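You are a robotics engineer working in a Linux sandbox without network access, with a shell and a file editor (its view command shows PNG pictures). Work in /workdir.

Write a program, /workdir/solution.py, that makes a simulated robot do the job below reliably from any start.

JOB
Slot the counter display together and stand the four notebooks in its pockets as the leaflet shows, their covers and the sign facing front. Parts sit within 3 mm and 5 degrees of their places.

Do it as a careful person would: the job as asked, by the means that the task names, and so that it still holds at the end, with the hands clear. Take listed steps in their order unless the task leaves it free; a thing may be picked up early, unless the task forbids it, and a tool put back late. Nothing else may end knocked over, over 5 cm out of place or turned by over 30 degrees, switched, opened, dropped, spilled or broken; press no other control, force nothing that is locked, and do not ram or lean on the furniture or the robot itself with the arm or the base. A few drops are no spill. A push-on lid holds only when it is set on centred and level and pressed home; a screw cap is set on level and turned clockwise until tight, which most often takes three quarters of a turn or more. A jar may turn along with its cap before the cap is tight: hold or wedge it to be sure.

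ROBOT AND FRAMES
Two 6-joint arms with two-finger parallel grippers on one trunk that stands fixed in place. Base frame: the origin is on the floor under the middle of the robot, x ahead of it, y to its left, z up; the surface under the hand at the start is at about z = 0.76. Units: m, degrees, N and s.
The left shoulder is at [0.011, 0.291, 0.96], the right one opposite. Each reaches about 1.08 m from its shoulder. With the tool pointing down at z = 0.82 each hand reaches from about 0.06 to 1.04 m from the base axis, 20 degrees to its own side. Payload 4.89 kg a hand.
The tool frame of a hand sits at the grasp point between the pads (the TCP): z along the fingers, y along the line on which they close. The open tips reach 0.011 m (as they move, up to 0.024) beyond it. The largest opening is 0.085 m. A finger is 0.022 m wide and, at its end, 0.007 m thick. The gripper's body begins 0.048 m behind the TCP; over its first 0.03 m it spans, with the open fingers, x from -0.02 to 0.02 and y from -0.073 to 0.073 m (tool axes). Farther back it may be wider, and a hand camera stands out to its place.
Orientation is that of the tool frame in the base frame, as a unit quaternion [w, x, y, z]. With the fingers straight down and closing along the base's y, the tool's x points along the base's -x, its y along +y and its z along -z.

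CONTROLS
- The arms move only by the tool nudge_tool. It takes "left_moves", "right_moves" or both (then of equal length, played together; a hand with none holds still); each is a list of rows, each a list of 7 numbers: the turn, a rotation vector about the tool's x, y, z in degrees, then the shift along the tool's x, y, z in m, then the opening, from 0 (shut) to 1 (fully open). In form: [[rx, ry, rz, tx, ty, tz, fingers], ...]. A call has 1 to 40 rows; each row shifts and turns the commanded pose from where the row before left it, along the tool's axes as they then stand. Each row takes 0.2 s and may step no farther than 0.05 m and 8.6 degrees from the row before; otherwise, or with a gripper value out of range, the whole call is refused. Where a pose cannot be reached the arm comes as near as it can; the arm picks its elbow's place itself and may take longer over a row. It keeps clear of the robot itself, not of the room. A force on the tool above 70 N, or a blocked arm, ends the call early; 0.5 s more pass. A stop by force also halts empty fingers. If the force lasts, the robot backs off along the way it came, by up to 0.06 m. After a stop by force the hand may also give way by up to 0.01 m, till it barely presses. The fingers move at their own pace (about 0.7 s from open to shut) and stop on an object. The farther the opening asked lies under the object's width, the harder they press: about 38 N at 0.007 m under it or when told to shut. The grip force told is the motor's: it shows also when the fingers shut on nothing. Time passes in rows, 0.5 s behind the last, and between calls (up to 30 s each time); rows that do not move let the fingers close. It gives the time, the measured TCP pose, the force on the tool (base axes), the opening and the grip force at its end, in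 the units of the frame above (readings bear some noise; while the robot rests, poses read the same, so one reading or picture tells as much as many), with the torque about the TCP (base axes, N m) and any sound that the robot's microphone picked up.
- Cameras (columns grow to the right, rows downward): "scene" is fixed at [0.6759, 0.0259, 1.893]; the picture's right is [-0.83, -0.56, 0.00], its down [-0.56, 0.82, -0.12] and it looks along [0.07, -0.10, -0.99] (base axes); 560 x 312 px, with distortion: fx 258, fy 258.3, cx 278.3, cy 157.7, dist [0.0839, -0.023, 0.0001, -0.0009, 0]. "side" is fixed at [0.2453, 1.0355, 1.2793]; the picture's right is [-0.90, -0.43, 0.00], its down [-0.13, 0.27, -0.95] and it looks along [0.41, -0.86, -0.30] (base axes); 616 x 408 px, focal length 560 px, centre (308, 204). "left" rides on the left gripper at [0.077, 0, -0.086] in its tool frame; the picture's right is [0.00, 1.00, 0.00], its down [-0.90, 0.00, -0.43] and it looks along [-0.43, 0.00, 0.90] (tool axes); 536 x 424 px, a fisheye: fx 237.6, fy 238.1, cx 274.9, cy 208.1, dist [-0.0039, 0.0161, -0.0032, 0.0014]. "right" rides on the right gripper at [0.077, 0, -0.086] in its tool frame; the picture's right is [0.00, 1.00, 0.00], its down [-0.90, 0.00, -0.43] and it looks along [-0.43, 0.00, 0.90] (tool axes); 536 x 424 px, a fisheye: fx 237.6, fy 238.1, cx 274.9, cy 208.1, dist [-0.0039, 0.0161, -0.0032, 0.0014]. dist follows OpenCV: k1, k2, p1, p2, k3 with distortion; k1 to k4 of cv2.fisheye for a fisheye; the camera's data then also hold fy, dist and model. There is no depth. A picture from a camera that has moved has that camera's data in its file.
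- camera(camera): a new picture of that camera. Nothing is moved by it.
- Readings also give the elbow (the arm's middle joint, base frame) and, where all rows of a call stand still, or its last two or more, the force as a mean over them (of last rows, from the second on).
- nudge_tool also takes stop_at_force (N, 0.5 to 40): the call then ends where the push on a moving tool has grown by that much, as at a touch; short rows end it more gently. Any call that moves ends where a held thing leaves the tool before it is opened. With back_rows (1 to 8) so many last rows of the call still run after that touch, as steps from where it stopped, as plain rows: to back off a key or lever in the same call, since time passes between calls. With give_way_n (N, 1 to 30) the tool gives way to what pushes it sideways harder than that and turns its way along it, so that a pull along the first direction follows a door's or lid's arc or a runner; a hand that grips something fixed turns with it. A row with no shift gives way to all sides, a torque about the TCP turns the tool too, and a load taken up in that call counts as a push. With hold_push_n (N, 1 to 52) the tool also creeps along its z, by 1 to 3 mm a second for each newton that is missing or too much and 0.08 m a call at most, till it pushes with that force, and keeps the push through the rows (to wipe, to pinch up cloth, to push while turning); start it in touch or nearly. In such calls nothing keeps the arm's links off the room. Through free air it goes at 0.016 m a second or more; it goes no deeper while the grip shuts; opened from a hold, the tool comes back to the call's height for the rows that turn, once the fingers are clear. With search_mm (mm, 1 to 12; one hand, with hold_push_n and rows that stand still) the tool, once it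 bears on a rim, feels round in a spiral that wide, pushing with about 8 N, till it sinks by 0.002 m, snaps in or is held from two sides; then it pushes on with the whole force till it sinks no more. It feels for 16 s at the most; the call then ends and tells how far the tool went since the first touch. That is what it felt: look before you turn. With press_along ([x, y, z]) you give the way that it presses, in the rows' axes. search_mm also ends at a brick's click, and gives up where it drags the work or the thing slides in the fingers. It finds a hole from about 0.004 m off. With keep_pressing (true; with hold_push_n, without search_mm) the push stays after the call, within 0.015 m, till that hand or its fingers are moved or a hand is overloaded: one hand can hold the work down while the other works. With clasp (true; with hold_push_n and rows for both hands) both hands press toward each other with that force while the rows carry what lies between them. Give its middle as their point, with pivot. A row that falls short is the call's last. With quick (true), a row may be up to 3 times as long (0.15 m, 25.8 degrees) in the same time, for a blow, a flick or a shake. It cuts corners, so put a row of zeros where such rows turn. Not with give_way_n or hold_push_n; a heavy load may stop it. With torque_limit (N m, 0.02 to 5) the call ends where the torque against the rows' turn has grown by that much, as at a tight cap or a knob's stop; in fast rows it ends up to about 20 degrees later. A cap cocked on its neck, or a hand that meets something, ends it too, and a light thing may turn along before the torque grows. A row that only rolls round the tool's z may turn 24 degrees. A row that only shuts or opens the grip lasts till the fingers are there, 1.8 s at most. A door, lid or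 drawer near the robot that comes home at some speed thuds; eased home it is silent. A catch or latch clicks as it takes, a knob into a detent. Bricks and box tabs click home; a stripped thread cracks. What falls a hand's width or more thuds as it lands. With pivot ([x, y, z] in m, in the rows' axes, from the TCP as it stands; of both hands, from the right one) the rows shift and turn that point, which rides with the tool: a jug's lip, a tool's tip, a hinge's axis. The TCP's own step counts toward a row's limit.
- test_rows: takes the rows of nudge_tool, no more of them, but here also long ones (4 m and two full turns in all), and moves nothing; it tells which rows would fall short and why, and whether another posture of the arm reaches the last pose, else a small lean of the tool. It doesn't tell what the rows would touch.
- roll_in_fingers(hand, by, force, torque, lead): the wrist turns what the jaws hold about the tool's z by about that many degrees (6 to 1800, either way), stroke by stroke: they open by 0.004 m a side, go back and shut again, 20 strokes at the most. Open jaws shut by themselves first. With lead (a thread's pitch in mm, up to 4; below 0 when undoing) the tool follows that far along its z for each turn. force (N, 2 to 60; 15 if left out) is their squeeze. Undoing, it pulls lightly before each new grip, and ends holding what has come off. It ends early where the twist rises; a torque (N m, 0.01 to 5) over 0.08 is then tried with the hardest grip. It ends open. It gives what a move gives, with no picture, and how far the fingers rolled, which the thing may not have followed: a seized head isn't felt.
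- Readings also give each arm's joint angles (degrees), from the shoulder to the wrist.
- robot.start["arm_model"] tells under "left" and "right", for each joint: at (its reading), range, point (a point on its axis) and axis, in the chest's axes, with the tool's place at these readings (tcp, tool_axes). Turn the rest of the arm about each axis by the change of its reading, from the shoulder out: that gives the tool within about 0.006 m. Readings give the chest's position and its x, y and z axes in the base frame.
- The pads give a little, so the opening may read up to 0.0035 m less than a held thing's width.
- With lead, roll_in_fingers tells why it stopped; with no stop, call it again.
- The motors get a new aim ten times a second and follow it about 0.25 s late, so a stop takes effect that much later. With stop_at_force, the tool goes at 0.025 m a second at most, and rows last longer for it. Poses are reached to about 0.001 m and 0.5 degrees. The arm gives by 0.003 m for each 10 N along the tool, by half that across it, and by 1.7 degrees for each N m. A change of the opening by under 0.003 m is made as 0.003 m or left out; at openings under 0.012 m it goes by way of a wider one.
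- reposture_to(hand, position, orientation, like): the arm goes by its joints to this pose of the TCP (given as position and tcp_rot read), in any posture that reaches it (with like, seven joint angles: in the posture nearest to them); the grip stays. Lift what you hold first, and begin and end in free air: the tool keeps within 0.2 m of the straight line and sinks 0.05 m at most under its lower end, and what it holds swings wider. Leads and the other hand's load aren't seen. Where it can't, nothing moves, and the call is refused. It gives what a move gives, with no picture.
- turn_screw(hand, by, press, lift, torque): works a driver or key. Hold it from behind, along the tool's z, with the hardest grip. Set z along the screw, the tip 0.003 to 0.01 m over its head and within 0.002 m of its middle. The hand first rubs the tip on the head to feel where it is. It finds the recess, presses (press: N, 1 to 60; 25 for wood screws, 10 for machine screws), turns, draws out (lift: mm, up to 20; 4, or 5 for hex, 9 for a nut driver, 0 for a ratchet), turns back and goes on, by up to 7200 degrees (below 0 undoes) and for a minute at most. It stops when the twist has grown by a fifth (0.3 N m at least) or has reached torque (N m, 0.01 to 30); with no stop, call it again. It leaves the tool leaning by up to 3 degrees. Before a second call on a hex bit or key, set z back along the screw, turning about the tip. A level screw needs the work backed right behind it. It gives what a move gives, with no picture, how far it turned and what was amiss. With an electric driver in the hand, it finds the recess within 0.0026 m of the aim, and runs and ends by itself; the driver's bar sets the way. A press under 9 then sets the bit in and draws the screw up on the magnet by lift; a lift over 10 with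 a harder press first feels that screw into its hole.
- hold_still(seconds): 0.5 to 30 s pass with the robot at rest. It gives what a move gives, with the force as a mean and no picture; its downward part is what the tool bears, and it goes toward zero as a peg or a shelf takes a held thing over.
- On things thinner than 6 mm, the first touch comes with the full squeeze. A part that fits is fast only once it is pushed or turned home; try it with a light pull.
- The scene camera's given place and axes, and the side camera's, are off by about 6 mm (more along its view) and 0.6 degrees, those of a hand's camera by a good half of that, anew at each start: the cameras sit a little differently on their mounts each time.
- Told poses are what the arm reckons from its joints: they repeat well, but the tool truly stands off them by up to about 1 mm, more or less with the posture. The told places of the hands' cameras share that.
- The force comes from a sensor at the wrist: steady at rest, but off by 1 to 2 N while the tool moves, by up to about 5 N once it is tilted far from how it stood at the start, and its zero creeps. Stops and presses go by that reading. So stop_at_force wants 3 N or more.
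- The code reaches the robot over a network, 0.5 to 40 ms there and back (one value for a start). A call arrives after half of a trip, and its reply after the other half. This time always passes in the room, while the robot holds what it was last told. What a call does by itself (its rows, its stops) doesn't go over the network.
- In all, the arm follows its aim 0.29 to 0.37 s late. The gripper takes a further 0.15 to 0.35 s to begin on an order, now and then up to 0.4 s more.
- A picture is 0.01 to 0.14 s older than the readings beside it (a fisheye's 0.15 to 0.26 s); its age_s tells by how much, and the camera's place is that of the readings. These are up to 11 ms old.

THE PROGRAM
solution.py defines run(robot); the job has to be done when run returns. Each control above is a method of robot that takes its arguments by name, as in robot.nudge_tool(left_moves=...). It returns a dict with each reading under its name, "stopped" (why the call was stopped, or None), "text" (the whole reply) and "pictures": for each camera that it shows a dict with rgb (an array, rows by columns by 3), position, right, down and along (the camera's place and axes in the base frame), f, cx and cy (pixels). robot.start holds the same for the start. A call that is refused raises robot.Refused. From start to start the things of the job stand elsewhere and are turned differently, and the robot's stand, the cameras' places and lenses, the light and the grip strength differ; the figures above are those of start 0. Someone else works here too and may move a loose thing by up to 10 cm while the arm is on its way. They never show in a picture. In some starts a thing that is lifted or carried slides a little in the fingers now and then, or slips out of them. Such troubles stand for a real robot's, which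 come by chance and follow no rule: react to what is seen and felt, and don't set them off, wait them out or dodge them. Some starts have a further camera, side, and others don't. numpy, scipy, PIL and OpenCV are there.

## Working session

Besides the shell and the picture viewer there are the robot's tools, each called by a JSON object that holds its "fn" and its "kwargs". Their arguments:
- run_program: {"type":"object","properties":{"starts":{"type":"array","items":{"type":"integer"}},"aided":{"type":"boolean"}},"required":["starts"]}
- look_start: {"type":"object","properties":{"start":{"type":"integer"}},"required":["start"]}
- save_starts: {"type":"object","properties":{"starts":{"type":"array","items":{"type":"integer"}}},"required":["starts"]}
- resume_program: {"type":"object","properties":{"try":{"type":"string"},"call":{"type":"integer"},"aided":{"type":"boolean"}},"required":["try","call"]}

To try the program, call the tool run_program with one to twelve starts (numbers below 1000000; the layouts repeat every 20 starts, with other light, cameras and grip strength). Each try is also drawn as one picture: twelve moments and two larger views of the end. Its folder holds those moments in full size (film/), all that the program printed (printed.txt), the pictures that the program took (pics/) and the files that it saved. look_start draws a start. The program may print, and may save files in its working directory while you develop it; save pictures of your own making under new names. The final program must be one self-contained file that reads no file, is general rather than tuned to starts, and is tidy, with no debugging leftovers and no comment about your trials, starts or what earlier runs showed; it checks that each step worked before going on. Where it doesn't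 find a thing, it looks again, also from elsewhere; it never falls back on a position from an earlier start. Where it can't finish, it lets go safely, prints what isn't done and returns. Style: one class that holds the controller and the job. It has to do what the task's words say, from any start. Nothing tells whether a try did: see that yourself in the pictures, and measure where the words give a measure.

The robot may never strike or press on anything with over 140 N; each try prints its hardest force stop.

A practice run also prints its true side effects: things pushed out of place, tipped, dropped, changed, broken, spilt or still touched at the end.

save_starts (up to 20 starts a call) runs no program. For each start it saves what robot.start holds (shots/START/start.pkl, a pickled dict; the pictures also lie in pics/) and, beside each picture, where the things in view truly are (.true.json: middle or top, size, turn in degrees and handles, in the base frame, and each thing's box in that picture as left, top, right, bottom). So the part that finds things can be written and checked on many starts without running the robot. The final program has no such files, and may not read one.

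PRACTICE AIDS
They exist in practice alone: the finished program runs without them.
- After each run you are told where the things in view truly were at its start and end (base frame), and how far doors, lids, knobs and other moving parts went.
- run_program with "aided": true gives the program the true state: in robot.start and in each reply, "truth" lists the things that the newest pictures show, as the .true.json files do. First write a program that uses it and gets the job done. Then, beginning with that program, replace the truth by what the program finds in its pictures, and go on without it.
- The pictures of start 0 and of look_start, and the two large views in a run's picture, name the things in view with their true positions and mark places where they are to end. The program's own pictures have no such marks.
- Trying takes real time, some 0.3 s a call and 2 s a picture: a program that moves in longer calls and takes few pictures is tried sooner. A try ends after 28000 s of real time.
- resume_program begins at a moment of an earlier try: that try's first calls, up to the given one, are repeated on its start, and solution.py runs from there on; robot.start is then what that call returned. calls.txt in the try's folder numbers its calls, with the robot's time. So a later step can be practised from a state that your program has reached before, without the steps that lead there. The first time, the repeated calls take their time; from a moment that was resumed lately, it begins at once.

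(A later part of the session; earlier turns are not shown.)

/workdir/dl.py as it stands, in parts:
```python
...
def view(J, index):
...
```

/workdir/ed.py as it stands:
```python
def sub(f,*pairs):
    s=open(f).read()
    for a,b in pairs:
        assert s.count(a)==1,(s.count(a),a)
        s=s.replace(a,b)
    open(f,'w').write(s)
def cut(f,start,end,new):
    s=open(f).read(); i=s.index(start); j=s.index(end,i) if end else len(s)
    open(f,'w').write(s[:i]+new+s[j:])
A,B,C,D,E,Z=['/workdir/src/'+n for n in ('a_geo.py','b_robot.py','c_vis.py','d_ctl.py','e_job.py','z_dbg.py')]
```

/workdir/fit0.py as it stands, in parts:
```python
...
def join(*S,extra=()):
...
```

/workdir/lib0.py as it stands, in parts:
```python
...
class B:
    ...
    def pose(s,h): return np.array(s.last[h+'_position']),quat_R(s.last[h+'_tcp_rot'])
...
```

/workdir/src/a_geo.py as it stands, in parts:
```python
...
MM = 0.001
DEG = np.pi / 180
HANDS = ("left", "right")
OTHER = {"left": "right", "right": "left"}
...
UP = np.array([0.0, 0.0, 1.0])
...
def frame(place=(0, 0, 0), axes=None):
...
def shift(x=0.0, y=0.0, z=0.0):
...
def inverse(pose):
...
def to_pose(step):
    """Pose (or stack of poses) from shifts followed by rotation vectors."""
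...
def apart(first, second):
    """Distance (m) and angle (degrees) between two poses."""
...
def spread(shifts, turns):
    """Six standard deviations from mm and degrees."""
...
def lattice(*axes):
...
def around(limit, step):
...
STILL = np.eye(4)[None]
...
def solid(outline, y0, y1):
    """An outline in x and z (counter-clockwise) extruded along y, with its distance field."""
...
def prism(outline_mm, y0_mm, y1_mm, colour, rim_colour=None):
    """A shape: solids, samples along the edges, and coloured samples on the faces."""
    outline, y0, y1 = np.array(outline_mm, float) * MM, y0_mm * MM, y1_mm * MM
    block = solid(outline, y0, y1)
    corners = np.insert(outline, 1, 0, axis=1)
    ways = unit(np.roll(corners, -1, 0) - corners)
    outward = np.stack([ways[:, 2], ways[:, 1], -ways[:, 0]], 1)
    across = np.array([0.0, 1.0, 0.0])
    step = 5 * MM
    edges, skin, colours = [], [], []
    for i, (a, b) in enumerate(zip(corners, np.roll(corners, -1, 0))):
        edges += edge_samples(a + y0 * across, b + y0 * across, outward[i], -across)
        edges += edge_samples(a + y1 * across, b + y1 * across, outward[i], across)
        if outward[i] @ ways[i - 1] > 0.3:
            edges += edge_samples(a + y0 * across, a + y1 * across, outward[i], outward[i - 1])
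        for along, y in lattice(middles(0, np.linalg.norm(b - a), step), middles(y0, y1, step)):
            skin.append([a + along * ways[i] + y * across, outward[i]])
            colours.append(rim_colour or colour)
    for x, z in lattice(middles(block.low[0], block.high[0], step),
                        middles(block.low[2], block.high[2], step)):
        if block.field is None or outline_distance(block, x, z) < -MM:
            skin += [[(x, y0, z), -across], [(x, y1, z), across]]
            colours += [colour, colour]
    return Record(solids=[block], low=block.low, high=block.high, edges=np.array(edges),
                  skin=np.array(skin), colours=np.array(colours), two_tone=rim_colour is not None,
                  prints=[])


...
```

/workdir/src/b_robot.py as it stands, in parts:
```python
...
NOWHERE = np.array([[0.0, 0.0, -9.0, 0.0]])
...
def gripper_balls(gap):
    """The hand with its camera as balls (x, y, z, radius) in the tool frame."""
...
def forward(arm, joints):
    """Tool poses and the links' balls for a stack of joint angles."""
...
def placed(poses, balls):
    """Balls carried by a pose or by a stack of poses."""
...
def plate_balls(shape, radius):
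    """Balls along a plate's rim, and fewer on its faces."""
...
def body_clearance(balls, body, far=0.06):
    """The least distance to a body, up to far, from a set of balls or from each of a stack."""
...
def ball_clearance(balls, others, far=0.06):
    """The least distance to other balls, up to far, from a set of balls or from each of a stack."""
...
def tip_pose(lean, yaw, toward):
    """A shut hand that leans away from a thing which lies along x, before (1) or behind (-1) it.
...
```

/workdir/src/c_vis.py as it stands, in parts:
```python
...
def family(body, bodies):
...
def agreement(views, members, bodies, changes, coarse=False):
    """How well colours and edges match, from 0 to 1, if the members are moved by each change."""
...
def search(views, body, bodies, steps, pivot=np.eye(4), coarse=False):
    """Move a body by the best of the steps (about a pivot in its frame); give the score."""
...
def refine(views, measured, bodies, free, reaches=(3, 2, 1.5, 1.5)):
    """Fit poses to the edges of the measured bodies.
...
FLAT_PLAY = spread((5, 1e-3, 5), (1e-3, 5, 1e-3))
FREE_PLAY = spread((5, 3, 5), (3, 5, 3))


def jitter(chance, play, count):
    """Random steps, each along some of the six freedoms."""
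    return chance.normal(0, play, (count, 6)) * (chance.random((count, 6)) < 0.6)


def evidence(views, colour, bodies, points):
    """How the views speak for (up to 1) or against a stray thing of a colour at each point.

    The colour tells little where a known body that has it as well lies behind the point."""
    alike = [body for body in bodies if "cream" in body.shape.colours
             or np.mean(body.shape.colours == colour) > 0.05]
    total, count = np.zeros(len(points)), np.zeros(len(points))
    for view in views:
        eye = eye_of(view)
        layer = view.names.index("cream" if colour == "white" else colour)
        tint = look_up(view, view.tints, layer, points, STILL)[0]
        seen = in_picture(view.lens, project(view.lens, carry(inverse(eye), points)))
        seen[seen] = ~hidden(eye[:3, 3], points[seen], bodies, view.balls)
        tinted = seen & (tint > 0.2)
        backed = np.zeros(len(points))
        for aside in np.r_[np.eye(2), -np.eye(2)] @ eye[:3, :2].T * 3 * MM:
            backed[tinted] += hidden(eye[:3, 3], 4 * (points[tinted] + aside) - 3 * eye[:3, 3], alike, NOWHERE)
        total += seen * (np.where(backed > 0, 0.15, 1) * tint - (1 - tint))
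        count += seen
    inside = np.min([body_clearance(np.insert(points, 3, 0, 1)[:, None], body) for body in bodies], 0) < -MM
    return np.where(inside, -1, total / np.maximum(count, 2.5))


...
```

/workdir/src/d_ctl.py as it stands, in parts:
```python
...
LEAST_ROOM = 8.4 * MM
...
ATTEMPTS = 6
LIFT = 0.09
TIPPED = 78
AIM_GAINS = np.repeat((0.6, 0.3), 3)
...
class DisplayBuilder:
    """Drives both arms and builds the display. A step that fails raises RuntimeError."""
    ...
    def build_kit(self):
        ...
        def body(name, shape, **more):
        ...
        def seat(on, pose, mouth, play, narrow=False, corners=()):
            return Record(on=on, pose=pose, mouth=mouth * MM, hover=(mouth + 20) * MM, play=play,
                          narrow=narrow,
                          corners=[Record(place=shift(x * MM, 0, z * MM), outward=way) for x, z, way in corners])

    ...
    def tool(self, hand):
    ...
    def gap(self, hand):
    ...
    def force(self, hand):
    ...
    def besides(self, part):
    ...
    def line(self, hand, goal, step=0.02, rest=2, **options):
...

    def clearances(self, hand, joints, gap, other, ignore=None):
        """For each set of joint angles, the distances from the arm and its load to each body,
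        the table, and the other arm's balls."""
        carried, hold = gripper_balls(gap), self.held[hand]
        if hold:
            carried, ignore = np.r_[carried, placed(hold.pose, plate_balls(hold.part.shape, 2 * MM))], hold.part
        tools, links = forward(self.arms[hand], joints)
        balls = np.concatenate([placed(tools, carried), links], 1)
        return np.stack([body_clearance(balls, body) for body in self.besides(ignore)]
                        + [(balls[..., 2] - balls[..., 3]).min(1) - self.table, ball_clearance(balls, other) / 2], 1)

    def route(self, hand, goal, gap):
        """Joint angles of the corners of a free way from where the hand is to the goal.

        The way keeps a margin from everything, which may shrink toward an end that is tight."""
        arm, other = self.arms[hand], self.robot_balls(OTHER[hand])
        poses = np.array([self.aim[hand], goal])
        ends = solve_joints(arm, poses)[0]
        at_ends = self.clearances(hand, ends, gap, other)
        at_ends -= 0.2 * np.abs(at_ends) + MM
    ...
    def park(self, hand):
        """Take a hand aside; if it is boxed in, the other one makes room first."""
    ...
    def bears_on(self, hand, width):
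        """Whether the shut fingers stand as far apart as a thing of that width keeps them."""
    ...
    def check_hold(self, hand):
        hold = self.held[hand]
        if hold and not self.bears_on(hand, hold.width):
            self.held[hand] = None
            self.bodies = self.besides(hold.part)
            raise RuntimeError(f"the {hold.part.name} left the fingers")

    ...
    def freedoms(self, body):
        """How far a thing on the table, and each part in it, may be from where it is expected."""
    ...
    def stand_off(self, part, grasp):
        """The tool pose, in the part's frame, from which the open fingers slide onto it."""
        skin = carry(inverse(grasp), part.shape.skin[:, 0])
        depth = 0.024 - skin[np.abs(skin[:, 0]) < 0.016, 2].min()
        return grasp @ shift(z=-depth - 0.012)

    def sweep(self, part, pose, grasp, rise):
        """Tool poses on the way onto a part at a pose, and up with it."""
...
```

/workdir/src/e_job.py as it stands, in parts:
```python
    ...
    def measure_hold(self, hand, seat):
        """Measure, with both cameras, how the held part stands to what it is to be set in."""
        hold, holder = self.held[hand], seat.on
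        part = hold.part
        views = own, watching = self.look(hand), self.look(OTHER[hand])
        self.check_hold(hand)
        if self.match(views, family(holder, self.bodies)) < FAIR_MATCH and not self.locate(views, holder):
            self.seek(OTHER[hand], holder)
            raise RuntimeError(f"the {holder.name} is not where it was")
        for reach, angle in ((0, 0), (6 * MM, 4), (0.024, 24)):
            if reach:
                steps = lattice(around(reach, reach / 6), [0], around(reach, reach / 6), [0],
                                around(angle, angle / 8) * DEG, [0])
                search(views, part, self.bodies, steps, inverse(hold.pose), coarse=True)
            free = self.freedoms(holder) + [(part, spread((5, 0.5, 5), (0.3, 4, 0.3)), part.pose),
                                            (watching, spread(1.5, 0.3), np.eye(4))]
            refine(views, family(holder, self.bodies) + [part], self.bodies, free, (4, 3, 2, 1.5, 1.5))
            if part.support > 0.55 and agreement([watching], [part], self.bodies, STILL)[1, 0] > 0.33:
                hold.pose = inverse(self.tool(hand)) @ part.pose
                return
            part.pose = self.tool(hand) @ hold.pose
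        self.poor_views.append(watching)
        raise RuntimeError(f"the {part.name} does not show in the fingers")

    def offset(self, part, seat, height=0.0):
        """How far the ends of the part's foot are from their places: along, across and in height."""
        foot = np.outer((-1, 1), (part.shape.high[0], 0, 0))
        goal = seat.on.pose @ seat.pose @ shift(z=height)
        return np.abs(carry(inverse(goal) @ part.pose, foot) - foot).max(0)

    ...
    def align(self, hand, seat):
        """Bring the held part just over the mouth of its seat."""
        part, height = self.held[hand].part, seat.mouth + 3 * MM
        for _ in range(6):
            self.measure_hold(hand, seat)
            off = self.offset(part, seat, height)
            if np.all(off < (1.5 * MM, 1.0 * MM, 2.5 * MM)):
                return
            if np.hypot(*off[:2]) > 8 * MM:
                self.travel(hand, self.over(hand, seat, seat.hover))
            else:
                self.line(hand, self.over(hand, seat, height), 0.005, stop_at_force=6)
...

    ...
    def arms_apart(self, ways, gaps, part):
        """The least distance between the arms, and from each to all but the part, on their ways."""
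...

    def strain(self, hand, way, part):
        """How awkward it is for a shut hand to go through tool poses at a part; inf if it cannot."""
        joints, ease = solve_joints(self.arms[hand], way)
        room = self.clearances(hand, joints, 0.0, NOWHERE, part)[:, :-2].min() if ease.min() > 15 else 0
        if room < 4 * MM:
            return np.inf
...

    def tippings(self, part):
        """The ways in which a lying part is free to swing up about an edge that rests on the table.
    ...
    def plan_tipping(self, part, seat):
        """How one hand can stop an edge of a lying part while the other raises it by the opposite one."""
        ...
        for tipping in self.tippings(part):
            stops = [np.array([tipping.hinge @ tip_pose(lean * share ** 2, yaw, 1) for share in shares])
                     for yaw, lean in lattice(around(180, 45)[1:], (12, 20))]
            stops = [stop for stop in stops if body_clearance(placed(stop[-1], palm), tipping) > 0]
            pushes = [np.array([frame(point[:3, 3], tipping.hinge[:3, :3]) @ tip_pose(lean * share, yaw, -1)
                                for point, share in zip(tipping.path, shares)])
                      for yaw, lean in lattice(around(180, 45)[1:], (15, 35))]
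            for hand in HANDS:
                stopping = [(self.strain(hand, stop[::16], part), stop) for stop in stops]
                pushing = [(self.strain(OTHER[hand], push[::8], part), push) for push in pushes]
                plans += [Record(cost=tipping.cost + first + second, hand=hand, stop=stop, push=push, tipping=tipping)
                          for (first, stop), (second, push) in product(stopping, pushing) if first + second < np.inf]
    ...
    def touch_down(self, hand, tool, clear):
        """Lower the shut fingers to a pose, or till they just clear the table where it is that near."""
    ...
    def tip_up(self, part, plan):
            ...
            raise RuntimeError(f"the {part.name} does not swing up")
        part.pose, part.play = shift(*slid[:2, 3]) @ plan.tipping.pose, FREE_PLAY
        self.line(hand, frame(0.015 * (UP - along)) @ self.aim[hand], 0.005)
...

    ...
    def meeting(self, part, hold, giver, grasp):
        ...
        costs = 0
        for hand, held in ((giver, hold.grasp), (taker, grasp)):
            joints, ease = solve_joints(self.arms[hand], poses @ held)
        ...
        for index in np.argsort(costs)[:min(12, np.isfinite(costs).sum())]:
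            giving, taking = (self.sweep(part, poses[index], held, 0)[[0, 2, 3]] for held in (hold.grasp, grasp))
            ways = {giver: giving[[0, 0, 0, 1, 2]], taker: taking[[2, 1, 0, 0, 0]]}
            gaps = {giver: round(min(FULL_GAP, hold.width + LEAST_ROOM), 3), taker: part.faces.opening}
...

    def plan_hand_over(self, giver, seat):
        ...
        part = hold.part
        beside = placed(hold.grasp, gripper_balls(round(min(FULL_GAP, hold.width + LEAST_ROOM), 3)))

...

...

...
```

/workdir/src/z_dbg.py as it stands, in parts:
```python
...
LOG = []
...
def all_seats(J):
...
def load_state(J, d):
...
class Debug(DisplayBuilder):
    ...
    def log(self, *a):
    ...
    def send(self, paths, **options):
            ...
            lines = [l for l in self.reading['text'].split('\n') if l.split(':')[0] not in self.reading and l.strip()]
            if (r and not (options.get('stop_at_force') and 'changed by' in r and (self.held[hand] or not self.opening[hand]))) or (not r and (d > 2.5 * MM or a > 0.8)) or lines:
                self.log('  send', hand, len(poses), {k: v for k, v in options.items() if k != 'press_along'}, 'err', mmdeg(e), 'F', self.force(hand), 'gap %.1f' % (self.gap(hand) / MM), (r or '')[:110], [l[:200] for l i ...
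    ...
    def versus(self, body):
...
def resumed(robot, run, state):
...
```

```bash
cd /workdir && cat > x25.py <<'EOF'
def tru(J, part):
    J.robot.camera(camera='left')
    t = [t for t in J.robot.truth if part.name.split()[0] in t['name']]
    return t and (t[0]['centre'], t[0]['tilt'], t[0]['yaw'])

def run(robot):
    J = resumed(robot, '022_start9', 'state_057.pkl')
    try:
        part = [p for p in J.parts if p.name == 'green notebook'][0]
        every = list(J.tippings(part))
        J.tippings = lambda part: [t for t in every if abs(t.hinge[0, 0]) > 0.7]
        plan = J.plan_tipping(part, part.home)
        hand, pusher, along = plan.hand, OTHER[plan.hand], plan.tipping.hinge[:3, 0]
        J.log('plan', hand, along, plan.stop[0][:3, 0] @ plan.tipping.hinge[:3, :3])
        J.park(pusher)
        J.touch_down(hand, frame(-4 * MM * along) @ plan.stop[0], 0.0)
        set_off = frame((J.tool(hand) - plan.stop[0])[:3, 3])
        shares = np.linspace(0, 1, 33)
        for yaw, lean0, lean in ((90, 0, 35), (-90, 0, 35), (45, 0, 35), (-45, 0, 15), (135, 0, 15)):
            push = np.array([frame(point[:3, 3], plan.tipping.hinge[:3, :3]) @ tip_pose(lean0 + (lean - lean0) * share, yaw, -1) for point, share in zip(plan.tipping.path, shares)])
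            if J.strain(pusher, push[::8], part) == np.inf or J.arms_apart({hand: plan.stop[::4], pusher: push[::4]}, dict.fromkeys(HANDS, 0.0), part) < 5 * MM:
                J.log('skip', yaw)
                continue
            J.touch_down(pusher, frame(4 * MM * along) @ push[0], MM)
            r = J.line(pusher, frame(-0.022 * along) @ J.aim[pusher], MM, stop_at_force=4)
            slid = frame((J.tool(pusher) - push[0])[:3, 3])
            J.log('TEST', yaw, lean, 'slid', slid[:3, 3] @ plan.tipping.hinge[:3, :3] / MM, J.force(pusher), J.force(hand))
            arc = np.array([frame(-4 * MM * point[:3, 0]) @ slid for point in plan.tipping.path]) @ push
            follow = J.follow
            J.follow = lambda hand, goal, at_rest: follow(hand, goal, False)
            for a, b in ((0, 1), (1, 5), (5, 10), (10, 15), (15, 20), (20, 24), (24, 28), (28, 33)):
                J.send({pusher: list(arc[a:b]) + [arc[b - 1]] * 2, hand: list(set_off @ plan.stop[a:b]) + [set_off @ plan.stop[b - 1]] * 2}, stop_at_force=25)
                J.log('  at', b, J.force(pusher) @ plan.tipping.hinge[:3, :3], J.force(hand) @ plan.tipping.hinge[:3, :3], tru(J, part))
            J.send({pusher: list(arc[::-1]), hand: list(set_off @ plan.stop[::-1])}, stop_at_force=25)
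            J.follow = follow
            J.line(pusher, frame(0.03 * along + 0.02 * UP) @ J.aim[pusher])
    except Exception:
        J.log(traceback.format_exc())
    print('\n'.join(l[:260] for l in LOG if 'send' not in l))
EOF
python3 build.py x25.py
```

```text
2424 lines
```

{"fn": "resume_program", "kwargs": {"try": "022_start9", "call": 57, "aided": true}}

```text
start 9: the program ran to its end; ended at 355 s after 102 calls; force stops 1, the hardest at 70 N; side effects: none; picture: runs/026_start9/film.png
truly, at the start (base frame, m): plywood cheek middle [0.8, -0.2, 0.816], turned -85.0 degrees; plywood cheek middle [0.803, -0.239, 0.816], turned -85.0 degrees; plywood cheek middle [0.806, -0.279, 0.816], turned -85.0 degrees; low cross panel middle [0.657, 0.229, 0.795], turned -56.0 degrees; medium cross panel middle [0.698, 0.257, 0.808], turned -56.0 degrees; tall cross panel middle [0.739, 0.285, 0.82], turned -56.0 degrees; display sign middle [0.778, 0.312, 0.881], turned -56.0 degrees; green display notebook middle [0.749, -0.399, 0.841], turned -88.0 degrees; purple display notebook middle [0.799, -0.397, 0.841], turned -88.0 degrees; red display notebook middle [0.848, -0.395, 0.841], turned -88.0 degrees; orange display notebook middle [0.898, -0.393, 0.841], turned -88.0 degrees; panel holder middle [0.719, 0.271, 0.775], turned -56.0 degrees
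truly, at the end (base frame, m): plywood cheek middle [0.8, -0.2, 0.816], turned -85.0 degrees; plywood cheek middle [0.803, -0.239, 0.816], turned -85.0 degrees; plywood cheek middle [0.806, -0.279, 0.816], turned -85.0 degrees; low cross panel middle [0.657, 0.229, 0.795], turned -56.0 degrees; medium cross panel middle [0.698, 0.257, 0.808], turned -56.0 degrees; tall cross panel middle [0.739, 0.285, 0.82], turned -56.0 degrees; display sign middle [0.778, 0.312, 0.881], turned -56.0 degrees; green display notebook middle [0.411, -0.126, 0.764], turned -78.0 degrees; purple display notebook middle [0.799, -0.397, 0.841], turned -88.0 degrees; red display notebook middle [0.848, -0.395, 0.841], turned -88.0 degrees; orange display notebook middle [0.898, -0.393, 0.841], turned -88.0 degrees; display base middle [0.75, -0.03, 0.785], turned -90.0 degrees; cheek holder middle [0.803, -0.239, 0.773], turned -85.0 degrees; notebook holder middle [0.823, -0.396, 0.781], turned -88.0 degrees; panel holder middle [0.719, 0.271, 0.775], turned -56.0 degrees
s]   at 5 [ 2.87 -0.41 -0.3 ] [-3.42 -0.41  1.  ] ([0.431, -0.124, 0.775], 81, -80.0)
[100  252s]   at 10 [ 3.38 -0.4  -0.6 ] [-3.09 -0.26 -0.8 ] ([0.435, -0.124, 0.79], 69, -80.0)
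[102  254s]   at 15 [ 4.57 -0.    1.3 ] [-3.51 -0.29 -1.  ] ([0.44, -0.123, 0.801], 59, -80.0)
[104  256s]   at 20 [ 1.3  -0.13 -0.7 ] [-0.14  0.33  0.  ] ([0.427, -0.125, 0.764], 90, -80.0)
[106  258s]   at 24 [ 0.91 -0.57 -1.3 ] [-0.42  0.48 -0.2 ] ([0.427, -0.125, 0.764], 90, -80.0)
[108  260s]   at 28 [ 0.46 -0.28 -1.  ] [-0.21  0.54 -0.2 ] ([0.427, -0.125, 0.764], 90, -80.0)
[110  262s]   at 33 [ 2.13 -0.58 -1.4 ] [-0.75  0.34 -0.4 ] ([0.427, -0.125, 0.764], 90, -80.0)
[112  271s] skip 45
[116  280s] touch_down right [-0.04 -0.18  0.09] [-0.3  0.8  0.4]
[117  284s] TEST -45 15 slid [-8.42  0.16  0.19] [-1.5  0.   0.5] [ 1.8  0.3 -0.4]
[119  285s]   at 1 [ 7.05 -0.34  1.7 ] [-5.9  -0.07 -0.9 ] ([0.432, -0.124, 0.764], 90, -79.0)
[121  287s]   at 5 [ 4.65 -0.12  0.6 ] [-4.11 -0.28 -0.7 ] ([0.432, -0.124, 0.775], 81, -79.0)
[123  290s]   at 10 [ 3.79 -0.37  1.5 ] [-3.23 -0.44 -1.7 ] ([0.436, -0.123, 0.79], 69, -79.0)
[125  292s]   at 15 [7.29 0.43 4.  ] [-6.8  -0.52 -4.  ] ([0.442, -0.122, 0.803], 57, -79.0)
[127  294s]   at 20 [9.32 0.98 7.2 ] [-7.99 -0.4  -3.6 ] ([0.451, -0.12, 0.815], 46, -79.0)
[129  296s]   at 24 [10.65  1.05 12.  ] [-8.36  0.37 -6.4 ] ([0.46, -0.118, 0.824], 36, -79.0)
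[131  298s]   at 28 [11.99  0.61 19.  ] [-9.75  1.13 -7.8 ] ([0.47, -0.116, 0.832], 27, -79.0)
[133  299s]   at 33 [ 0.9  -0.06  0.  ] [-0.52  0.5   0.2 ] ([0.433, -0.122, 0.802], 58, -78.0)
[140  324s] touch_down right [ 0.06 -0.38  7.19] [-0.2 -0.3  0.8]
[141  329s] TEST 135 15 slid [-18.61   0.55   6.99] [-0.8  0.3 -0.2] [ 0.1 -0.1 -0.3]
[143  330s]   at 1 [ 0.72 -0.53  0.2 ] [-0.2   0.04 -0.4 ] ([0.411, -0.126, 0.764], 90, -78.0)
[145  332s]   at 5 [ 0.54 -0.4  -0.1 ] [-0.39  0.07 -0.3 ] ([0.411, -0.126, 0.764], 90, -78.0)
[147  334s]   at 10 [ 0.83 -0.45 -0.3 ] [-0.05 -0.3  -0.1 ] ([0.411, -0.126, 0.764], 90, -78.0)
[149  337s]   at 15 [ 0.59 -0.11 -0.1 ] [-0.15 -0.28 -0.6 ] ([0.411, -0.126, 0.764], 90, -78.0)
[151  339s]   at 20 [ 0.4  -0.58 -0.4 ] [0.05 0.3  0.2 ] ([0.411, -0.126, 0.764], 90, -78.0)
[153  341s]   at 24 [ 0.69 -0.12 -0.4 ] [-0.12 -0.08 -0.4 ] ([0.411, -0.126, 0.764], 90, -78.0)
[155  343s]   at 28 [ 1.56  0.23 -0.3 ] [-0.54  0.4   0.  ] ([0.411, -0.126, 0.764], 90, -78.0)
[157  345s]   at 33 [ 1.23 -0.52 -0.8 ] [-0.74  0.44  0.  ] ([0.411, -0.126, 0.764], 90, -78.0)
```

```bash
cd /workdir && head -30 runs/026_start9/printed.txt | cut -c1-200
```

```text
[ 57    0s] plan left [-0.98 -0.18  0.  ] [ 0.71 -0.71  0.  ]
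[ 63  171s] touch_down left [0.18 0.14 1.39] [0.  0.  1.1]
[ 68  198s] touch_down right [-0.44  0.04  0.19] [-0.2  0.6  0.9]
[ 69  200s] TEST 90 35 slid [-4.57 -0.45  0.59] [-0.9 -0.2  0.4] [-0.1 -0.1  1. ]
[ 71  201s]   at 1 [ 4.85 -0.15  1.5 ] [-2.93  0.11  0.9 ] ([0.429, -0.124, 0.764], 90, -80.0)
[ 73  203s]   at 5 [ 2.94 -0.02 -0.2 ] [-2.86 -0.1   0.7 ] ([0.429, -0.124, 0.775], 81, -80.0)
[ 75  206s]   at 10 [ 0.31 -0.56 -0.2 ] [-0.43 -0.13  0.3 ] ([0.428, -0.125, 0.764], 90, -80.0)
[ 77  208s]   at 15 [ 0.74 -0.44 -0.6 ] [-0.36  0.27 -0.3 ] ([0.428, -0.125, 0.764], 90, -80.0)
[ 79  210s]   at 20 [ 1.02  0.02 -1.  ] [ 0.3  -0.05  0.8 ] ([0.428, -0.125, 0.764], 90, -80.0)
[ 81  212s]   at 24 [ 1.26 -0.33 -0.7 ] [-0.6   0.61 -0.7 ] ([0.428, -0.125, 0.764], 90, -80.0)
[ 83  214s]   at 28 [ 0.95 -0.37 -0.7 ] [-0.49  0.09 -0.1 ] ([0.428, -0.125, 0.764], 90, -80.0)
[ 85  216s]   at 33 [ 1.71 -0.1  -1.7 ] [-0.49  0.7  -0.1 ] ([0.428, -0.125, 0.764], 90, -80.0)
[ 93  243s] touch_down right [-0.24  0.44  1.09] [-0.2 -0.1  0. ]
[ 94  246s] TEST -90 35 slid [-7.31  0.14  0.99] [-1.6  0.1  0.3] [1.6 0.4 0.2]
[ 96  248s]   at 1 [ 5.41 -0.96  1.2 ] [-4.28 -0.05  0.7 ] ([0.431, -0.124, 0.764], 90, -80.0)
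[ 98  250s]   at 5 [ 2.87 -0.41 -0.3 ] [-3.42 -0.41  1.  ] ([0.431, -0.124, 0.775], 81, -80.0)
[100  252s]   at 10 [ 3.38 -0.4  -0.6 ] [-3.09 -0.26 -0.8 ] ([0.435, -0.124, 0.79], 69, -80.0)
[102  254s]   at 15 [ 4.57 -0.    1.3 ] [-3.51 -0.29 -1.  ] ([0.44, -0.123, 0.801], 59, -80.0)
[104  256s]   at 20 [ 1.3  -0.13 -0.7 ] [-0.14  0.33  0.  ] ([0.427, -0.125, 0.764], 90, -80.0)
[106  258s]   at 24 [ 0.91 -0.57 -1.3 ] [-0.42  0.48 -0.2 ] ([0.427, -0.125, 0.764], 90, -80.0)
[108  260s]   at 28 [ 0.46 -0.28 -1.  ] [-0.21  0.54 -0.2 ] ([0.427, -0.125, 0.764], 90, -80.0)
[110  262s]   at 33 [ 2.13 -0.58 -1.4 ] [-0.75  0.34 -0.4 ] ([0.427, -0.125, 0.764], 90, -80.0)
[112  271s] skip 45
[116  280s] touch_down right [-0.04 -0.18  0.09] [-0.3  0.8  0.4]
[117  284s] TEST -45 15 slid [-8.42  0.16  0.19] [-1.5  0.   0.5] [ 1.8  0.3 -0.4]
[119  285s]   at 1 [ 7.05 -0.34  1.7 ] [-5.9  -0.07 -0.9 ] ([0.432, -0.124, 0.764], 90, -79.0)
[121  287s]   at 5 [ 4.65 -0.12  0.6 ] [-4.11 -0.28 -0.7 ] ([0.432, -0.124, 0.775], 81, -79.0)
[123  290s]   at 10 [ 3.79 -0.37  1.5 ] [-3.23 -0.44 -1.7 ] ([0.436, -0.123, 0.79], 69, -79.0)
[125  292s]   at 15 [7.29 0.43 4.  ] [-6.8  -0.52 -4.  ] ([0.442, -0.122, 0.803], 57, -79.0)
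[127  294s]   at 20 [9.32 0.98 7.2 ] [-7.99 -0.4  -3.6 ] ([0.451, -0.12, 0.815], 46, -79.0)
```

```bash
cd /workdir && cat > /tmp/e4.py <<'EOF'
from ed import *
sub(A,('''    block = solid(outline, y0, y1)
''','''    block = solid(outline, y0, y1)
    block.colour = colour
'''))
sub(C,('''    alike = [body for body in bodies if "cream" in body.shape.colours
             or np.mean(body.shape.colours == colour) > 0.05]
''','''    alike = [Record(pose=body.pose, shape=Record(solids=[block])) for body in bodies
             for block in body.shape.solids if block.colour in (colour, "cream")]
'''))
sub(D,("hover=(mouth + 20) * MM","hover=(mouth + 20) * MM + SAG"),("LIFT = 0.09\n","SAG = 0.025\nLIFT = 0.09\n"),
('''        if hold and not self.bears_on(hand, hold.width):''','''        if hold and self.gap(hand) < hold.width and not self.bears_on(hand, hold.width):'''))
cut(D,'    def clearances(','    def route(','''    def clearances(self, hand, joints, gap, other, ignore=None):
        """For each set of joint angles, the distances from an arm to each body, the table, and the
        other arm's balls. A load counts too, with room to sag, unless it is the body to ignore."""
        tools, links = forward(self.arms[hand], joints)
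        balls, hold = [placed(tools, gripper_balls(gap)), links], self.held[hand]
        if hold and hold.part is not ignore:
            load, ignore = placed(tools @ hold.pose, plate_balls(hold.part.shape, 2 * MM)), hold.part
            balls += [load, load[:, ::2] - (0, 0, SAG, 0)]
        balls = np.concatenate(balls, 1)
        return np.stack([body_clearance(balls, body) for body in self.besides(ignore)]
                        + [(balls[..., 2] - balls[..., 3]).min(1) - self.table, ball_clearance(balls, other) / 2], 1)

''')
cut(E,'''        for reach, angle in ((0, 0), (6 * MM, 4), (0.024, 24)):''','    def offset(','''        start, pivot, results = part.pose, frame(inverse(hold.pose)[:3, 3]), []
        for slides in SLIDES:
            part.pose = start
            for steps in slides:
                search(views, part, self.bodies, steps, pivot, coarse=True)
            free = self.freedoms(holder) + [(part, spread((5, 0.5, 5), (0.3, 4, 0.3)), part.pose),
                                            (watching, spread(1.5, 0.3), np.eye(4))]
            refine(views, family(holder, self.bodies) + [part], self.bodies, free, (4, 3, 2, 1.5, 1.5))
            colours, edges = agreement([watching], [part], self.bodies, STILL)[:, 0]
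            if part.support > 0.52 and edges > 0.33:
                results.append((part.support + colours + edges - 0.04 * len(slides), part.pose))
            if results and slides:
                break
        if not results:
            part.pose = start
            self.poor_views.append(watching)
            raise RuntimeError(f"the {part.name} does not show in the fingers")
        part.pose = max(results, key=lambda result: result[0])[1]
        hold.pose = inverse(self.tool(hand)) @ part.pose

    def check_grasp(self, hand, seat):
        """A part that has turned in the fingers may have to be taken anew."""
        hold = self.held[hand]
        if apart(hold.grasp, inverse(hold.pose))[1] > 6:
            way = self.sweep(hold.part, seat.on.pose @ seat.pose, inverse(hold.pose), seat.hover)
            if self.strain(hand, way, hold.part, round(hold.width + LEAST_ROOM, 3)) == np.inf:
                hold.final = False
                raise RuntimeError(f"the {hold.part.name} has turned in the fingers")

''')
sub(E,('''            self.measure_hold(hand, seat)
            off = self.offset(part, seat, height)''','''            self.measure_hold(hand, seat)
            self.check_grasp(hand, seat)
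            off = self.offset(part, seat, height)'''),
('''    def strain(self, hand, way, part):
        """How awkward it is for a shut hand to go''','''    def strain(self, hand, way, part, gap=0.0):
        """How awkward it is for a hand to go'''),
('''self.clearances(hand, joints, 0.0, NOWHERE, part)[:, :-2]''','''self.clearances(hand, joints, gap, NOWHERE, part)[:, :-2]'''),
('''        for hand, held in ((giver, hold.grasp), (taker, grasp)):''','''        for hand, held in ((giver, inverse(hold.pose)), (taker, grasp)):'''),
('''            giving, taking = (self.sweep(part, poses[index], held, 0)[[0, 2, 3]] for held in (hold.grasp, grasp))''',
 '''            giving, taking = (self.sweep(part, poses[index], held, 0)[[0, 2, 3]]
                              for held in (inverse(hold.pose), grasp))'''),
('''        beside = placed(hold.grasp, gripper_balls(''','''        beside = placed(inverse(hold.pose), gripper_balls('''),
)
sub(D,('''        depth = 0.024 - skin[np.abs(skin[:, 0]) < 0.016, 2].min()''','''        depth = 0.024 - skin[np.abs(skin[:, 0]) < 0.016, 2].min(initial=0.024)'''))
sub(C,('''FREE_PLAY = spread((5, 3, 5), (3, 5, 3))
''','''FREE_PLAY = spread((5, 3, 5), (3, 5, 3))


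def slides(aside, down, step, angle, angle_step):
    """Steps (mm, degrees) by which a held plate may have slid and turned in its plane."""
    return lattice(around(aside, step) * MM, [0], np.arange(-down, aside + 1, step) * MM,
                   [0], around(angle, angle_step) * DEG, [0])


SLIDES = ([], [slides(8, 40, 2, 6, 2), slides(3, 3, 1, 2, 0.5)],
          [slides(16, 40, 4, 28, 2), slides(4, 4, 1, 2, 0.5)],
          [slides(12, 36, 6, 120, 3), slides(6, 6, 1.5, 3, 0.5)])
'''))
sub(E,("        for slides in SLIDES:","        for searches in SLIDES:"),("            for steps in slides:","            for steps in searches:"),("0.04 * len(slides)","0.02 * len(searches)"),("if results and slides:","if results and searches:"))
sub(E,('''            stops = [np.array([tipping.hinge @ tip_pose(lean * share ** 2, yaw, 1) for share in shares])
                     for yaw, lean in lattice(around(180, 45)[1:], (12, 20))]
            stops = [stop for stop in stops if body_clearance(placed(stop[-1], palm), tipping) > 0]
            pushes = [np.array([frame(point[:3, 3], tipping.hinge[:3, :3]) @ tip_pose(lean * share, yaw, -1)
                                for point, share in zip(tipping.path, shares)])
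                      for yaw, lean in lattice(around(180, 45)[1:], (15, 35))]
            for hand in HANDS:
                stopping = [(self.strain(hand, stop[::16], part), stop) for stop in stops]
                pushing = [(self.strain(OTHER[hand], push[::8], part), push) for push in pushes]
''','''            stops, pushes = [], []
            for yaw, lean in lattice(around(180, 45)[1:], (12, 20)):
                stop = np.array([tipping.hinge @ tip_pose(lean * share ** 2, yaw, 1) for share in shares])
                if body_clearance(placed(stop[-1], palm), tipping) > 2 * MM:
                    stops.append((lean / 100, stop))
                push = [frame(point[:3, 3], tipping.hinge[:3, :3]) @ tip_pose(4 + lean * share, yaw, -1)
                        for point, share in zip(tipping.path, shares)]
                pushes.append((lean / 100 + 0.4 * np.sin(yaw * DEG) ** 4, np.array(push)))
            for hand in HANDS:
                stopping = [(cost + self.strain(hand, way[::16], part), way) for cost, way in stops]
                pushing = [(cost + self.strain(OTHER[hand], way[::8], part), way) for cost, way in pushes]
'''))
cut(E,'''        arc = np.array([frame(-4 * MM * point''','''        part.pose, part.play = shift(*slid''','''        depth, rest, outward = 6 * MM, self.force(pusher), plan.tipping.path[:, :3, 0]
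        for last in range(0, len(outward), 4):
            steps = np.clip(np.arange(last - 3, last + 3), 0, last)
            paths = {pusher: [frame(-depth * outward[step]) @ slid @ plan.push[step] for step in steps],
                     hand: list(set_off @ plan.stop[steps])}
            stopped = self.send(paths, stop_at_force=20)
            push = (self.force(pusher) - rest) @ outward[last]
            if stopped or push < 2.5:
                raise RuntimeError(f"the {part.name} does not swing up")
            self.aim.update({one: path[-1] for one, path in paths.items()})
            depth += (10 - push) * 0.5 * MM
''')
sub(Z,('''            if (r and not''','''            if options.get('stop_at_force') == 20:
                self.log('  arc', hand, self.force(hand), (r or '')[:50])
            elif (r and not'''))
EOF
PYTHONPATH=. python3 /tmp/e4.py && python3 build.py && cat > t_slide.py <<'EOF'
from dl import *
import os,time
rng=np.random.default_rng(int(os.environ.get('SEED',0)))
files=sorted(sum([glob.glob('runs/%s*/case_*_hold.pkl'%a) for a in sys.argv[2:]],[]))
files=[files[i] for i in rng.permutation(len(files))[:int(sys.argv[1])]]
bad=0;n=0
for f in files:
    run,c=f.split('/')[1:]
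    J,d=load(run,c); V=[view(J,i) for i in d['views']]
    if len(V)!=2: continue
    hand=d['hand']; out=''; ref=None
    for k in range(4):
        S.load_state(J,d['before']); J.reading=d['after']['reading']
        for v in V: v.slack=np.eye(4)
        hold=J.held[hand]
        if not hold: break
        part=hold.part; it=iter(V); J.look=lambda h: next(it); J.check_hold=lambda h:None
        s=[(0,0,0),(rng.normal(0,1),-rng.uniform(3,30),rng.normal(0,1)),(rng.normal(0,4),-rng.uniform(0,20),rng.normal(0,10)),(rng.normal(0,3),-rng.uniform(0,10),rng.uniform(-70,70))][k]
        if k:
            piv=S.frame(S.inverse(hold.pose)[:3,3]); hold.pose=hold.pose@piv@S.inverse(S.to_pose([s[0]*S.MM,0,s[1]*S.MM,0,s[2]*S.DEG,0]))@S.inverse(piv)
        part.pose=J.tool(hand)@hold.pose
        t=time.time()
        try: S.DisplayBuilder.measure_hold(J,hand,S.all_seats(J)[d['seat']]); ok=True
        except RuntimeError: ok=False
        if k==0:
            ref=part.pose; J.robot.truth=V[1].truth; out+='%s %s %s |'%(part.name,ok,J.versus(part)[9:30]); old=d['after']['held'][hand]
            if old: out+=' old %.1f |'%(S.apart(J.tool(hand)@old['pose'],ref)[0]/S.MM)
        else:
            e=S.apart(ref,part.pose); n+=1; w=ok and (e[0]>2.5*S.MM or e[1]>1.5); bad+=w
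            out+=' (%.0f,%.0f,%.0f) %s'%(*s,'miss' if not ok else 'WRONG %.0f/%.0f'%(e[0]/S.MM,e[1]) if w else 'ok')
        out+=' %.1fs'%(time.time()-t)
    print(run,c[5:8],out,flush=True)
print('wrong',bad,'of',n)
EOF
(SEED=1 timeout 500 python3 t_slide.py 28 020 > /tmp/s1.txt 2>&1 &); timeout 500 python3 t_slide.py 28 024 > /tmp/s2.txt 2>&1; sleep 20; cat /tmp/s1.txt /tmp/s2.txt
```

```text
2424 lines
020_start7 049 tall panel True [0.76 0.27 0.45] yaw  | old 0.0 | 0.6s (0,-16,-0) ok 1.0s (1,-4,-12) ok 0.8s (-1,-4,-55) ok 1.8s
020_start17 032 low panel True [ 0.4  -0.52 -0.29] y | old 0.0 | 0.7s (0,-8,-2) ok 1.0s (2,-9,7) ok 1.0s (-2,-6,66) ok 1.3s
020_start7 018 middle cheek True [ 0.61  1.04 -0.12] y | old 0.0 | 0.6s (1,-7,-0) ok 0.4s (-4,-8,16) ok 0.3s (2,-10,36) ok 0.7s
020_start4 018 middle cheek True [-0.1   0.64 -0.24] y | old 0.0 | 0.7s (-1,-15,1) ok 0.7s (1,-1,12) ok 0.7s (6,-6,-30) ok 1.2s
020_start18 031 low panel True [ 0.02 -0.51 -0.02] y | old 2.4 | 0.6s (-1,-21,-1) ok 0.8s (-2,-4,5) ok 0.6s (2,-1,14) WRONG 3/2 0.8s
020_start6 061 red notebook True [-0.87 -1.32 -1.01] y | old 0.0 | 0.7s (0,-7,-0) ok 0.8s (2,-2,-10) ok 1.0s (9,-1,-5) ok 0.9s
020_start6 042 sign True [0.22 0.14 0.83] yaw  | old 0.0 | 0.8s (0,-4,-1) ok 0.5s (3,-10,-3) ok 0.6s (1,-9,21) ok 1.1s
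020_start18 063 red notebook True [-0.55 -0.65 -1.27] y | old 0.0 | 1.0s (-0,-4,-1) ok 1.0s (2,-17,6) ok 0.9s (1,-9,2) ok 0.9s
Traceback (most recent call last):
  File "/workdir/t_slide.py", line 23, in <module>
    try: S.DisplayBuilder.measure_hold(J,hand,S.all_seats(J)[d['seat']]); ok=True
         ~~~~~~~~~~~~~~~~~~~~~~~~~~~~~^^^^^^^^^^^^^^^^^^^^^^^^^^^^^^^^^^
  File "/workdir/solution.py", line 1571, in measure_hold
    self.seek(OTHER[hand], holder)
    ~~~~~~~~~^^^^^^^^^^^^^^^^^^^^^
  File "/workdir/solution.py", line 1529, in seek
    view = self.look_at(hand, body.pose[:3, 3], turn("z", yaw) @ turn("y", lean) @ DOWN, 0.34)
  File "/workdir/solution.py", line 1230, in look_at
    self.go_to_first(hand, self.viewpoints(hand, target, cost, self.robot_balls(OTHER[hand])))
    ~~~~~~~~~~~~~~~~^^^^^^^^^^^^^^^^^^^^^^^^^^^^^^^^^^^^^^^^^^^^^^^^^^^^^^^^^^^^^^^^^^^^^^^^^^
  File "/workdir/solution.py", line 1220, in go_to_first
    return self.travel(hand, pose, FULL_GAP)
           ~~~~~~~~~~~^^^^^^^^^^^^^^^^^^^^^^
  File "/workdir/solution.py", line 1165, in travel
    stopped = self.send({hand: poses + [goal] * 3}, **options)
  File "/workdir/solution.py", line 2235, in send
    r = super().send(paths, **options)
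  File "/workdir/solution.py", line 1075, in send
    self.reading = self.robot.nudge_tool(**moves, **options)
                   ^^^^^^^^^^^^^^^^^^^^^
AttributeError: 'R' object has no attribute 'nudge_tool'
024_start19 075 purple notebook True [ 0.8  -0.09 -1.22] y | old 0.1 | 1.3s (1,-20,0) ok 2.6s (5,-19,8) miss 2.6s (-3,-3,-12) ok 2.8s
024_start3 107 red notebook True [ 0.56  1.12 -0.75] y | old 12.4 | 0.7s (0,-4,0) ok 0.7s (-0,-17,3) ok 1.1s (0,-3,69) ok 1.6s
024_start3 133 red notebook True [ 0.38 -0.36 -0.52] y | old 11.3 | 0.8s (-2,-7,-0) ok 0.8s (-8,-20,11) miss 1.4s (-5,-10,-60) miss 1.1s
024_start3 068 sign True [ 1.03 -0.69 -0.45] y | old 0.0 | 1.1s (-0,-28,-0) ok 0.5s (4,-10,-5) ok 0.5s (-9,-8,14) ok 1.1s
024_start3 109 red notebook True [ 0.41  0.25 -0.91] y | old 12.7 | 1.0s (0,-27,1) ok 0.9s (-4,-8,-0) ok 1.0s (-3,-5,35) WRONG 6/3 1.5s
024_start19 071 purple notebook True [ 0.63  0.42 -0.7 ] y | old 0.1 | 1.3s (-1,-16,-1) ok 1.9s (-5,-11,12) ok 3.0s (0,-7,-31) WRONG 4/0 2.2s
024_start3 090 red notebook True [-0.11  0.93 -0.9 ] y | old 12.7 | 1.1s (0,-13,-1) ok 0.9s (3,-0,4) ok 0.8s (-1,-6,27) ok 1.1s
024_start3 080 green notebook True [-0.02 -0.29 -1.38] y | old 3.8 | 0.6s (-0,-3,1) ok 0.6s (-3,-7,4) ok 0.6s (-3,-7,47) ok 1.3s
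024_start3 087 red notebook True [ 0.11 -0.3  -1.21] y | old 12.7 | 0.7s (-0,-28,1) ok 0.7s (-5,-11,-11) ok 0.6s (-1,-5,24) ok 1.1s
024_start3 104 red notebook True [-0.18  0.6  -0.98] y | old 12.5 | 0.6s (1,-22,2) ok 0.6s (3,-17,8) ok 0.6s (3,-6,40) ok 1.4s
024_start19 032 right cheek True [ 0.25  1.18 -0.99] y | old 0.0 | 0.3s (1,-24,-1) ok 0.4s (-2,-8,-39) ok 0.9s (4,-9,62) ok 0.8s
024_start19 027 middle cheek True [-0.33 -0.81 -0.11] y | old 0.0 | 0.3s (1,-21,-2) ok 0.3s (-2,-15,13) ok 0.3s (2,-8,52) ok 0.7s
024_start3 139 red notebook True [-0.05 -0.26  0.15] y | old 0.0 | 0.4s (-2,-14,-1) ok 0.4s (3,-3,8) ok 0.6s (-3,-4,-16) ok 0.6s
024_start19 074 purple notebook True [ 0.82 -0.07 -1.1 ] y | old 0.0 | 0.7s (1,-12,-1) ok 0.7s (-0,-14,-9) ok 0.7s (-3,-4,17) ok 1.1s
024_start13 045 sign True [ 0.24  0.69 -0.45] y | old 0.0 | 0.4s (-1,-13,0) ok 0.4s (7,-15,9) ok 0.4s (4,-5,45) ok 0.9s
024_start3 125 red notebook True [ 0.09  0.41 -1.08] y | old 12.3 | 0.6s (-1,-16,0) ok 0.6s (3,-1,-7) ok 0.6s (-3,-9,55) ok 1.3s
024_start1 027 right cheek True [-0.23 -0.69 -0.69] y | old 0.0 | 0.4s (-1,-15,1) ok 0.4s (-4,-9,13) ok 0.3s (0,-2,37) ok 0.6s
024_start3 135 red notebook True [-0.07 -0.27 -0.29] y | old 10.9 | 0.4s (1,-30,1) miss 0.8s (7,-17,-1) WRONG 4/0 0.8s (-5,-3,-48) miss 0.8s
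024_start1 057 green notebook True [-0.12 -1.68 -2.39] y | old 0.0 | 0.6s (1,-13,2) ok 0.6s (8,-5,0) ok 0.6s (2,-4,-9) ok 0.6s
024_start3 097 red notebook True [-0.02  0.14 -1.21] y | old 12.8 | 0.6s (-1,-21,1) ok 0.7s (-3,-8,-0) ok 0.6s (5,-0,-45) ok 1.3s
024_start3 101 red notebook True [-0.04  0.77 -0.7 ] y | old 12.6 | 0.6s (-1,-25,-0) ok 0.6s (-0,-6,-1) ok 0.7s (2,-8,47) ok 1.3s
024_start19 061 green notebook True [ 0.38  0.26 -1.71] y | old 0.0 | 0.6s (1,-22,-1) ok 0.6s (-1,-6,-2) ok 0.6s (-1,-8,7) ok 0.6s
024_start13 038 medium panel True [-0.11  0.23  0.04] y | old 0.0 | 0.5s (-2,-15,1) ok 0.5s (-1,-16,-3) ok 0.5s (-3,-8,-59) ok 1.0s
024_start19 080 orange notebook True [ 0.69  0.71 -2.01] y | old 0.0 | 0.7s (-0,-16,1) WRONG 3/0 0.6s (1,-3,18) ok 1.0s (-2,-7,-19) WRONG 3/0 1.0s
024_start3 088 red notebook True [-0.27 -0.37 -0.23] y | old 12.7 | 0.6s (0,-20,-1) ok 0.6s (4,-10,7) ok 0.6s (1,-1,58) ok 1.3s
024_start3 093 red notebook True [-0.1   0.71 -0.47] y | old 12.9 | 0.7s (0,-7,-1) ok 0.7s (-4,-16,11) ok 0.6s (-2,-5,-0) ok 0.6s
024_start1 050 tall panel True [-0.37  0.47 -0.84] y | old 0.0 | 0.6s (-1,-27,1) ok 0.6s (1,-17,-2) ok 0.6s (-2,-3,45) ok 1.2s
024_start3 120 red notebook True [ 0.78  0.93 -1.28] y | old 12.5 | 0.6s (-2,-12,-1) ok 0.6s (2,-17,-3) ok 0.6s (2,-4,36) ok 1.0s
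wrong 5 of 84
```

```bash
cd /workdir && grep -c . runs/020_start*/log.txt; grep -h 'not where it was' runs/020_start*/log.txt | head -3; python3 build.py; python3 t_hunt.py 024_start11:30 024_start11:42 024_start3:44 024_start3:52 024_start3:40 024_start13:66 024_start19:22
```

```text
runs/020_start17/log.txt:89
runs/020_start18/log.txt:220
runs/020_start19/log.txt:33
runs/020_start4/log.txt:88
runs/020_start6/log.txt:207
runs/020_start7/log.txt:207
2424 lines
024_start11 030 right cheek True [0.89 0.63] sup 0.69 print 0.00 normal [ 0.   -0.01 -1.  ] vs truth [ 1.3   0.34 -0.48] yaw -13.7 tilt 90 8s
024_start11 042 right cheek True [0.95 0.72] sup 0.80 print 0.00 normal [-0.   -0.02 -1.  ] vs truth [ 0.89 -0.03  0.09] yaw -13.8 tilt 90 8s
024_start13 066 red notebook True [0.74 0.68] sup 0.79 print 0.10 normal [1.   0.01 0.01] vs truth [-1.85  0.56  1.19] yaw 36.4 tilt 90 7s
024_start19 022 middle cheek True [0.94 0.6 ] sup 0.65 print 0.00 normal [-0.25 -0.01 -0.97] vs truth [0.49 0.45 0.61] yaw 11.0 tilt 103 8s
024_start3 040 medium panel True [0.99 0.74] sup 0.73 print 0.00 normal [ 0.86 -0.   -0.51] vs truth [-0.11 -0.11 -0.58] yaw -0.0 tilt 31 9s
024_start3 044 medium panel False [1.   0.02] sup 0.48 print 0.00 normal [ 0.86 -0.   -0.51] vs truth [-164.32  -44.11   -0.58] yaw -0.0 tilt 31 8s
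024_start3 052 medium panel True [0.99 0.48] sup 0.58 print 0.00 normal [ 0.97 -0.   -0.26] vs truth [-8.71 -0.21  3.45] yaw -0.0 tilt 30 8s
```

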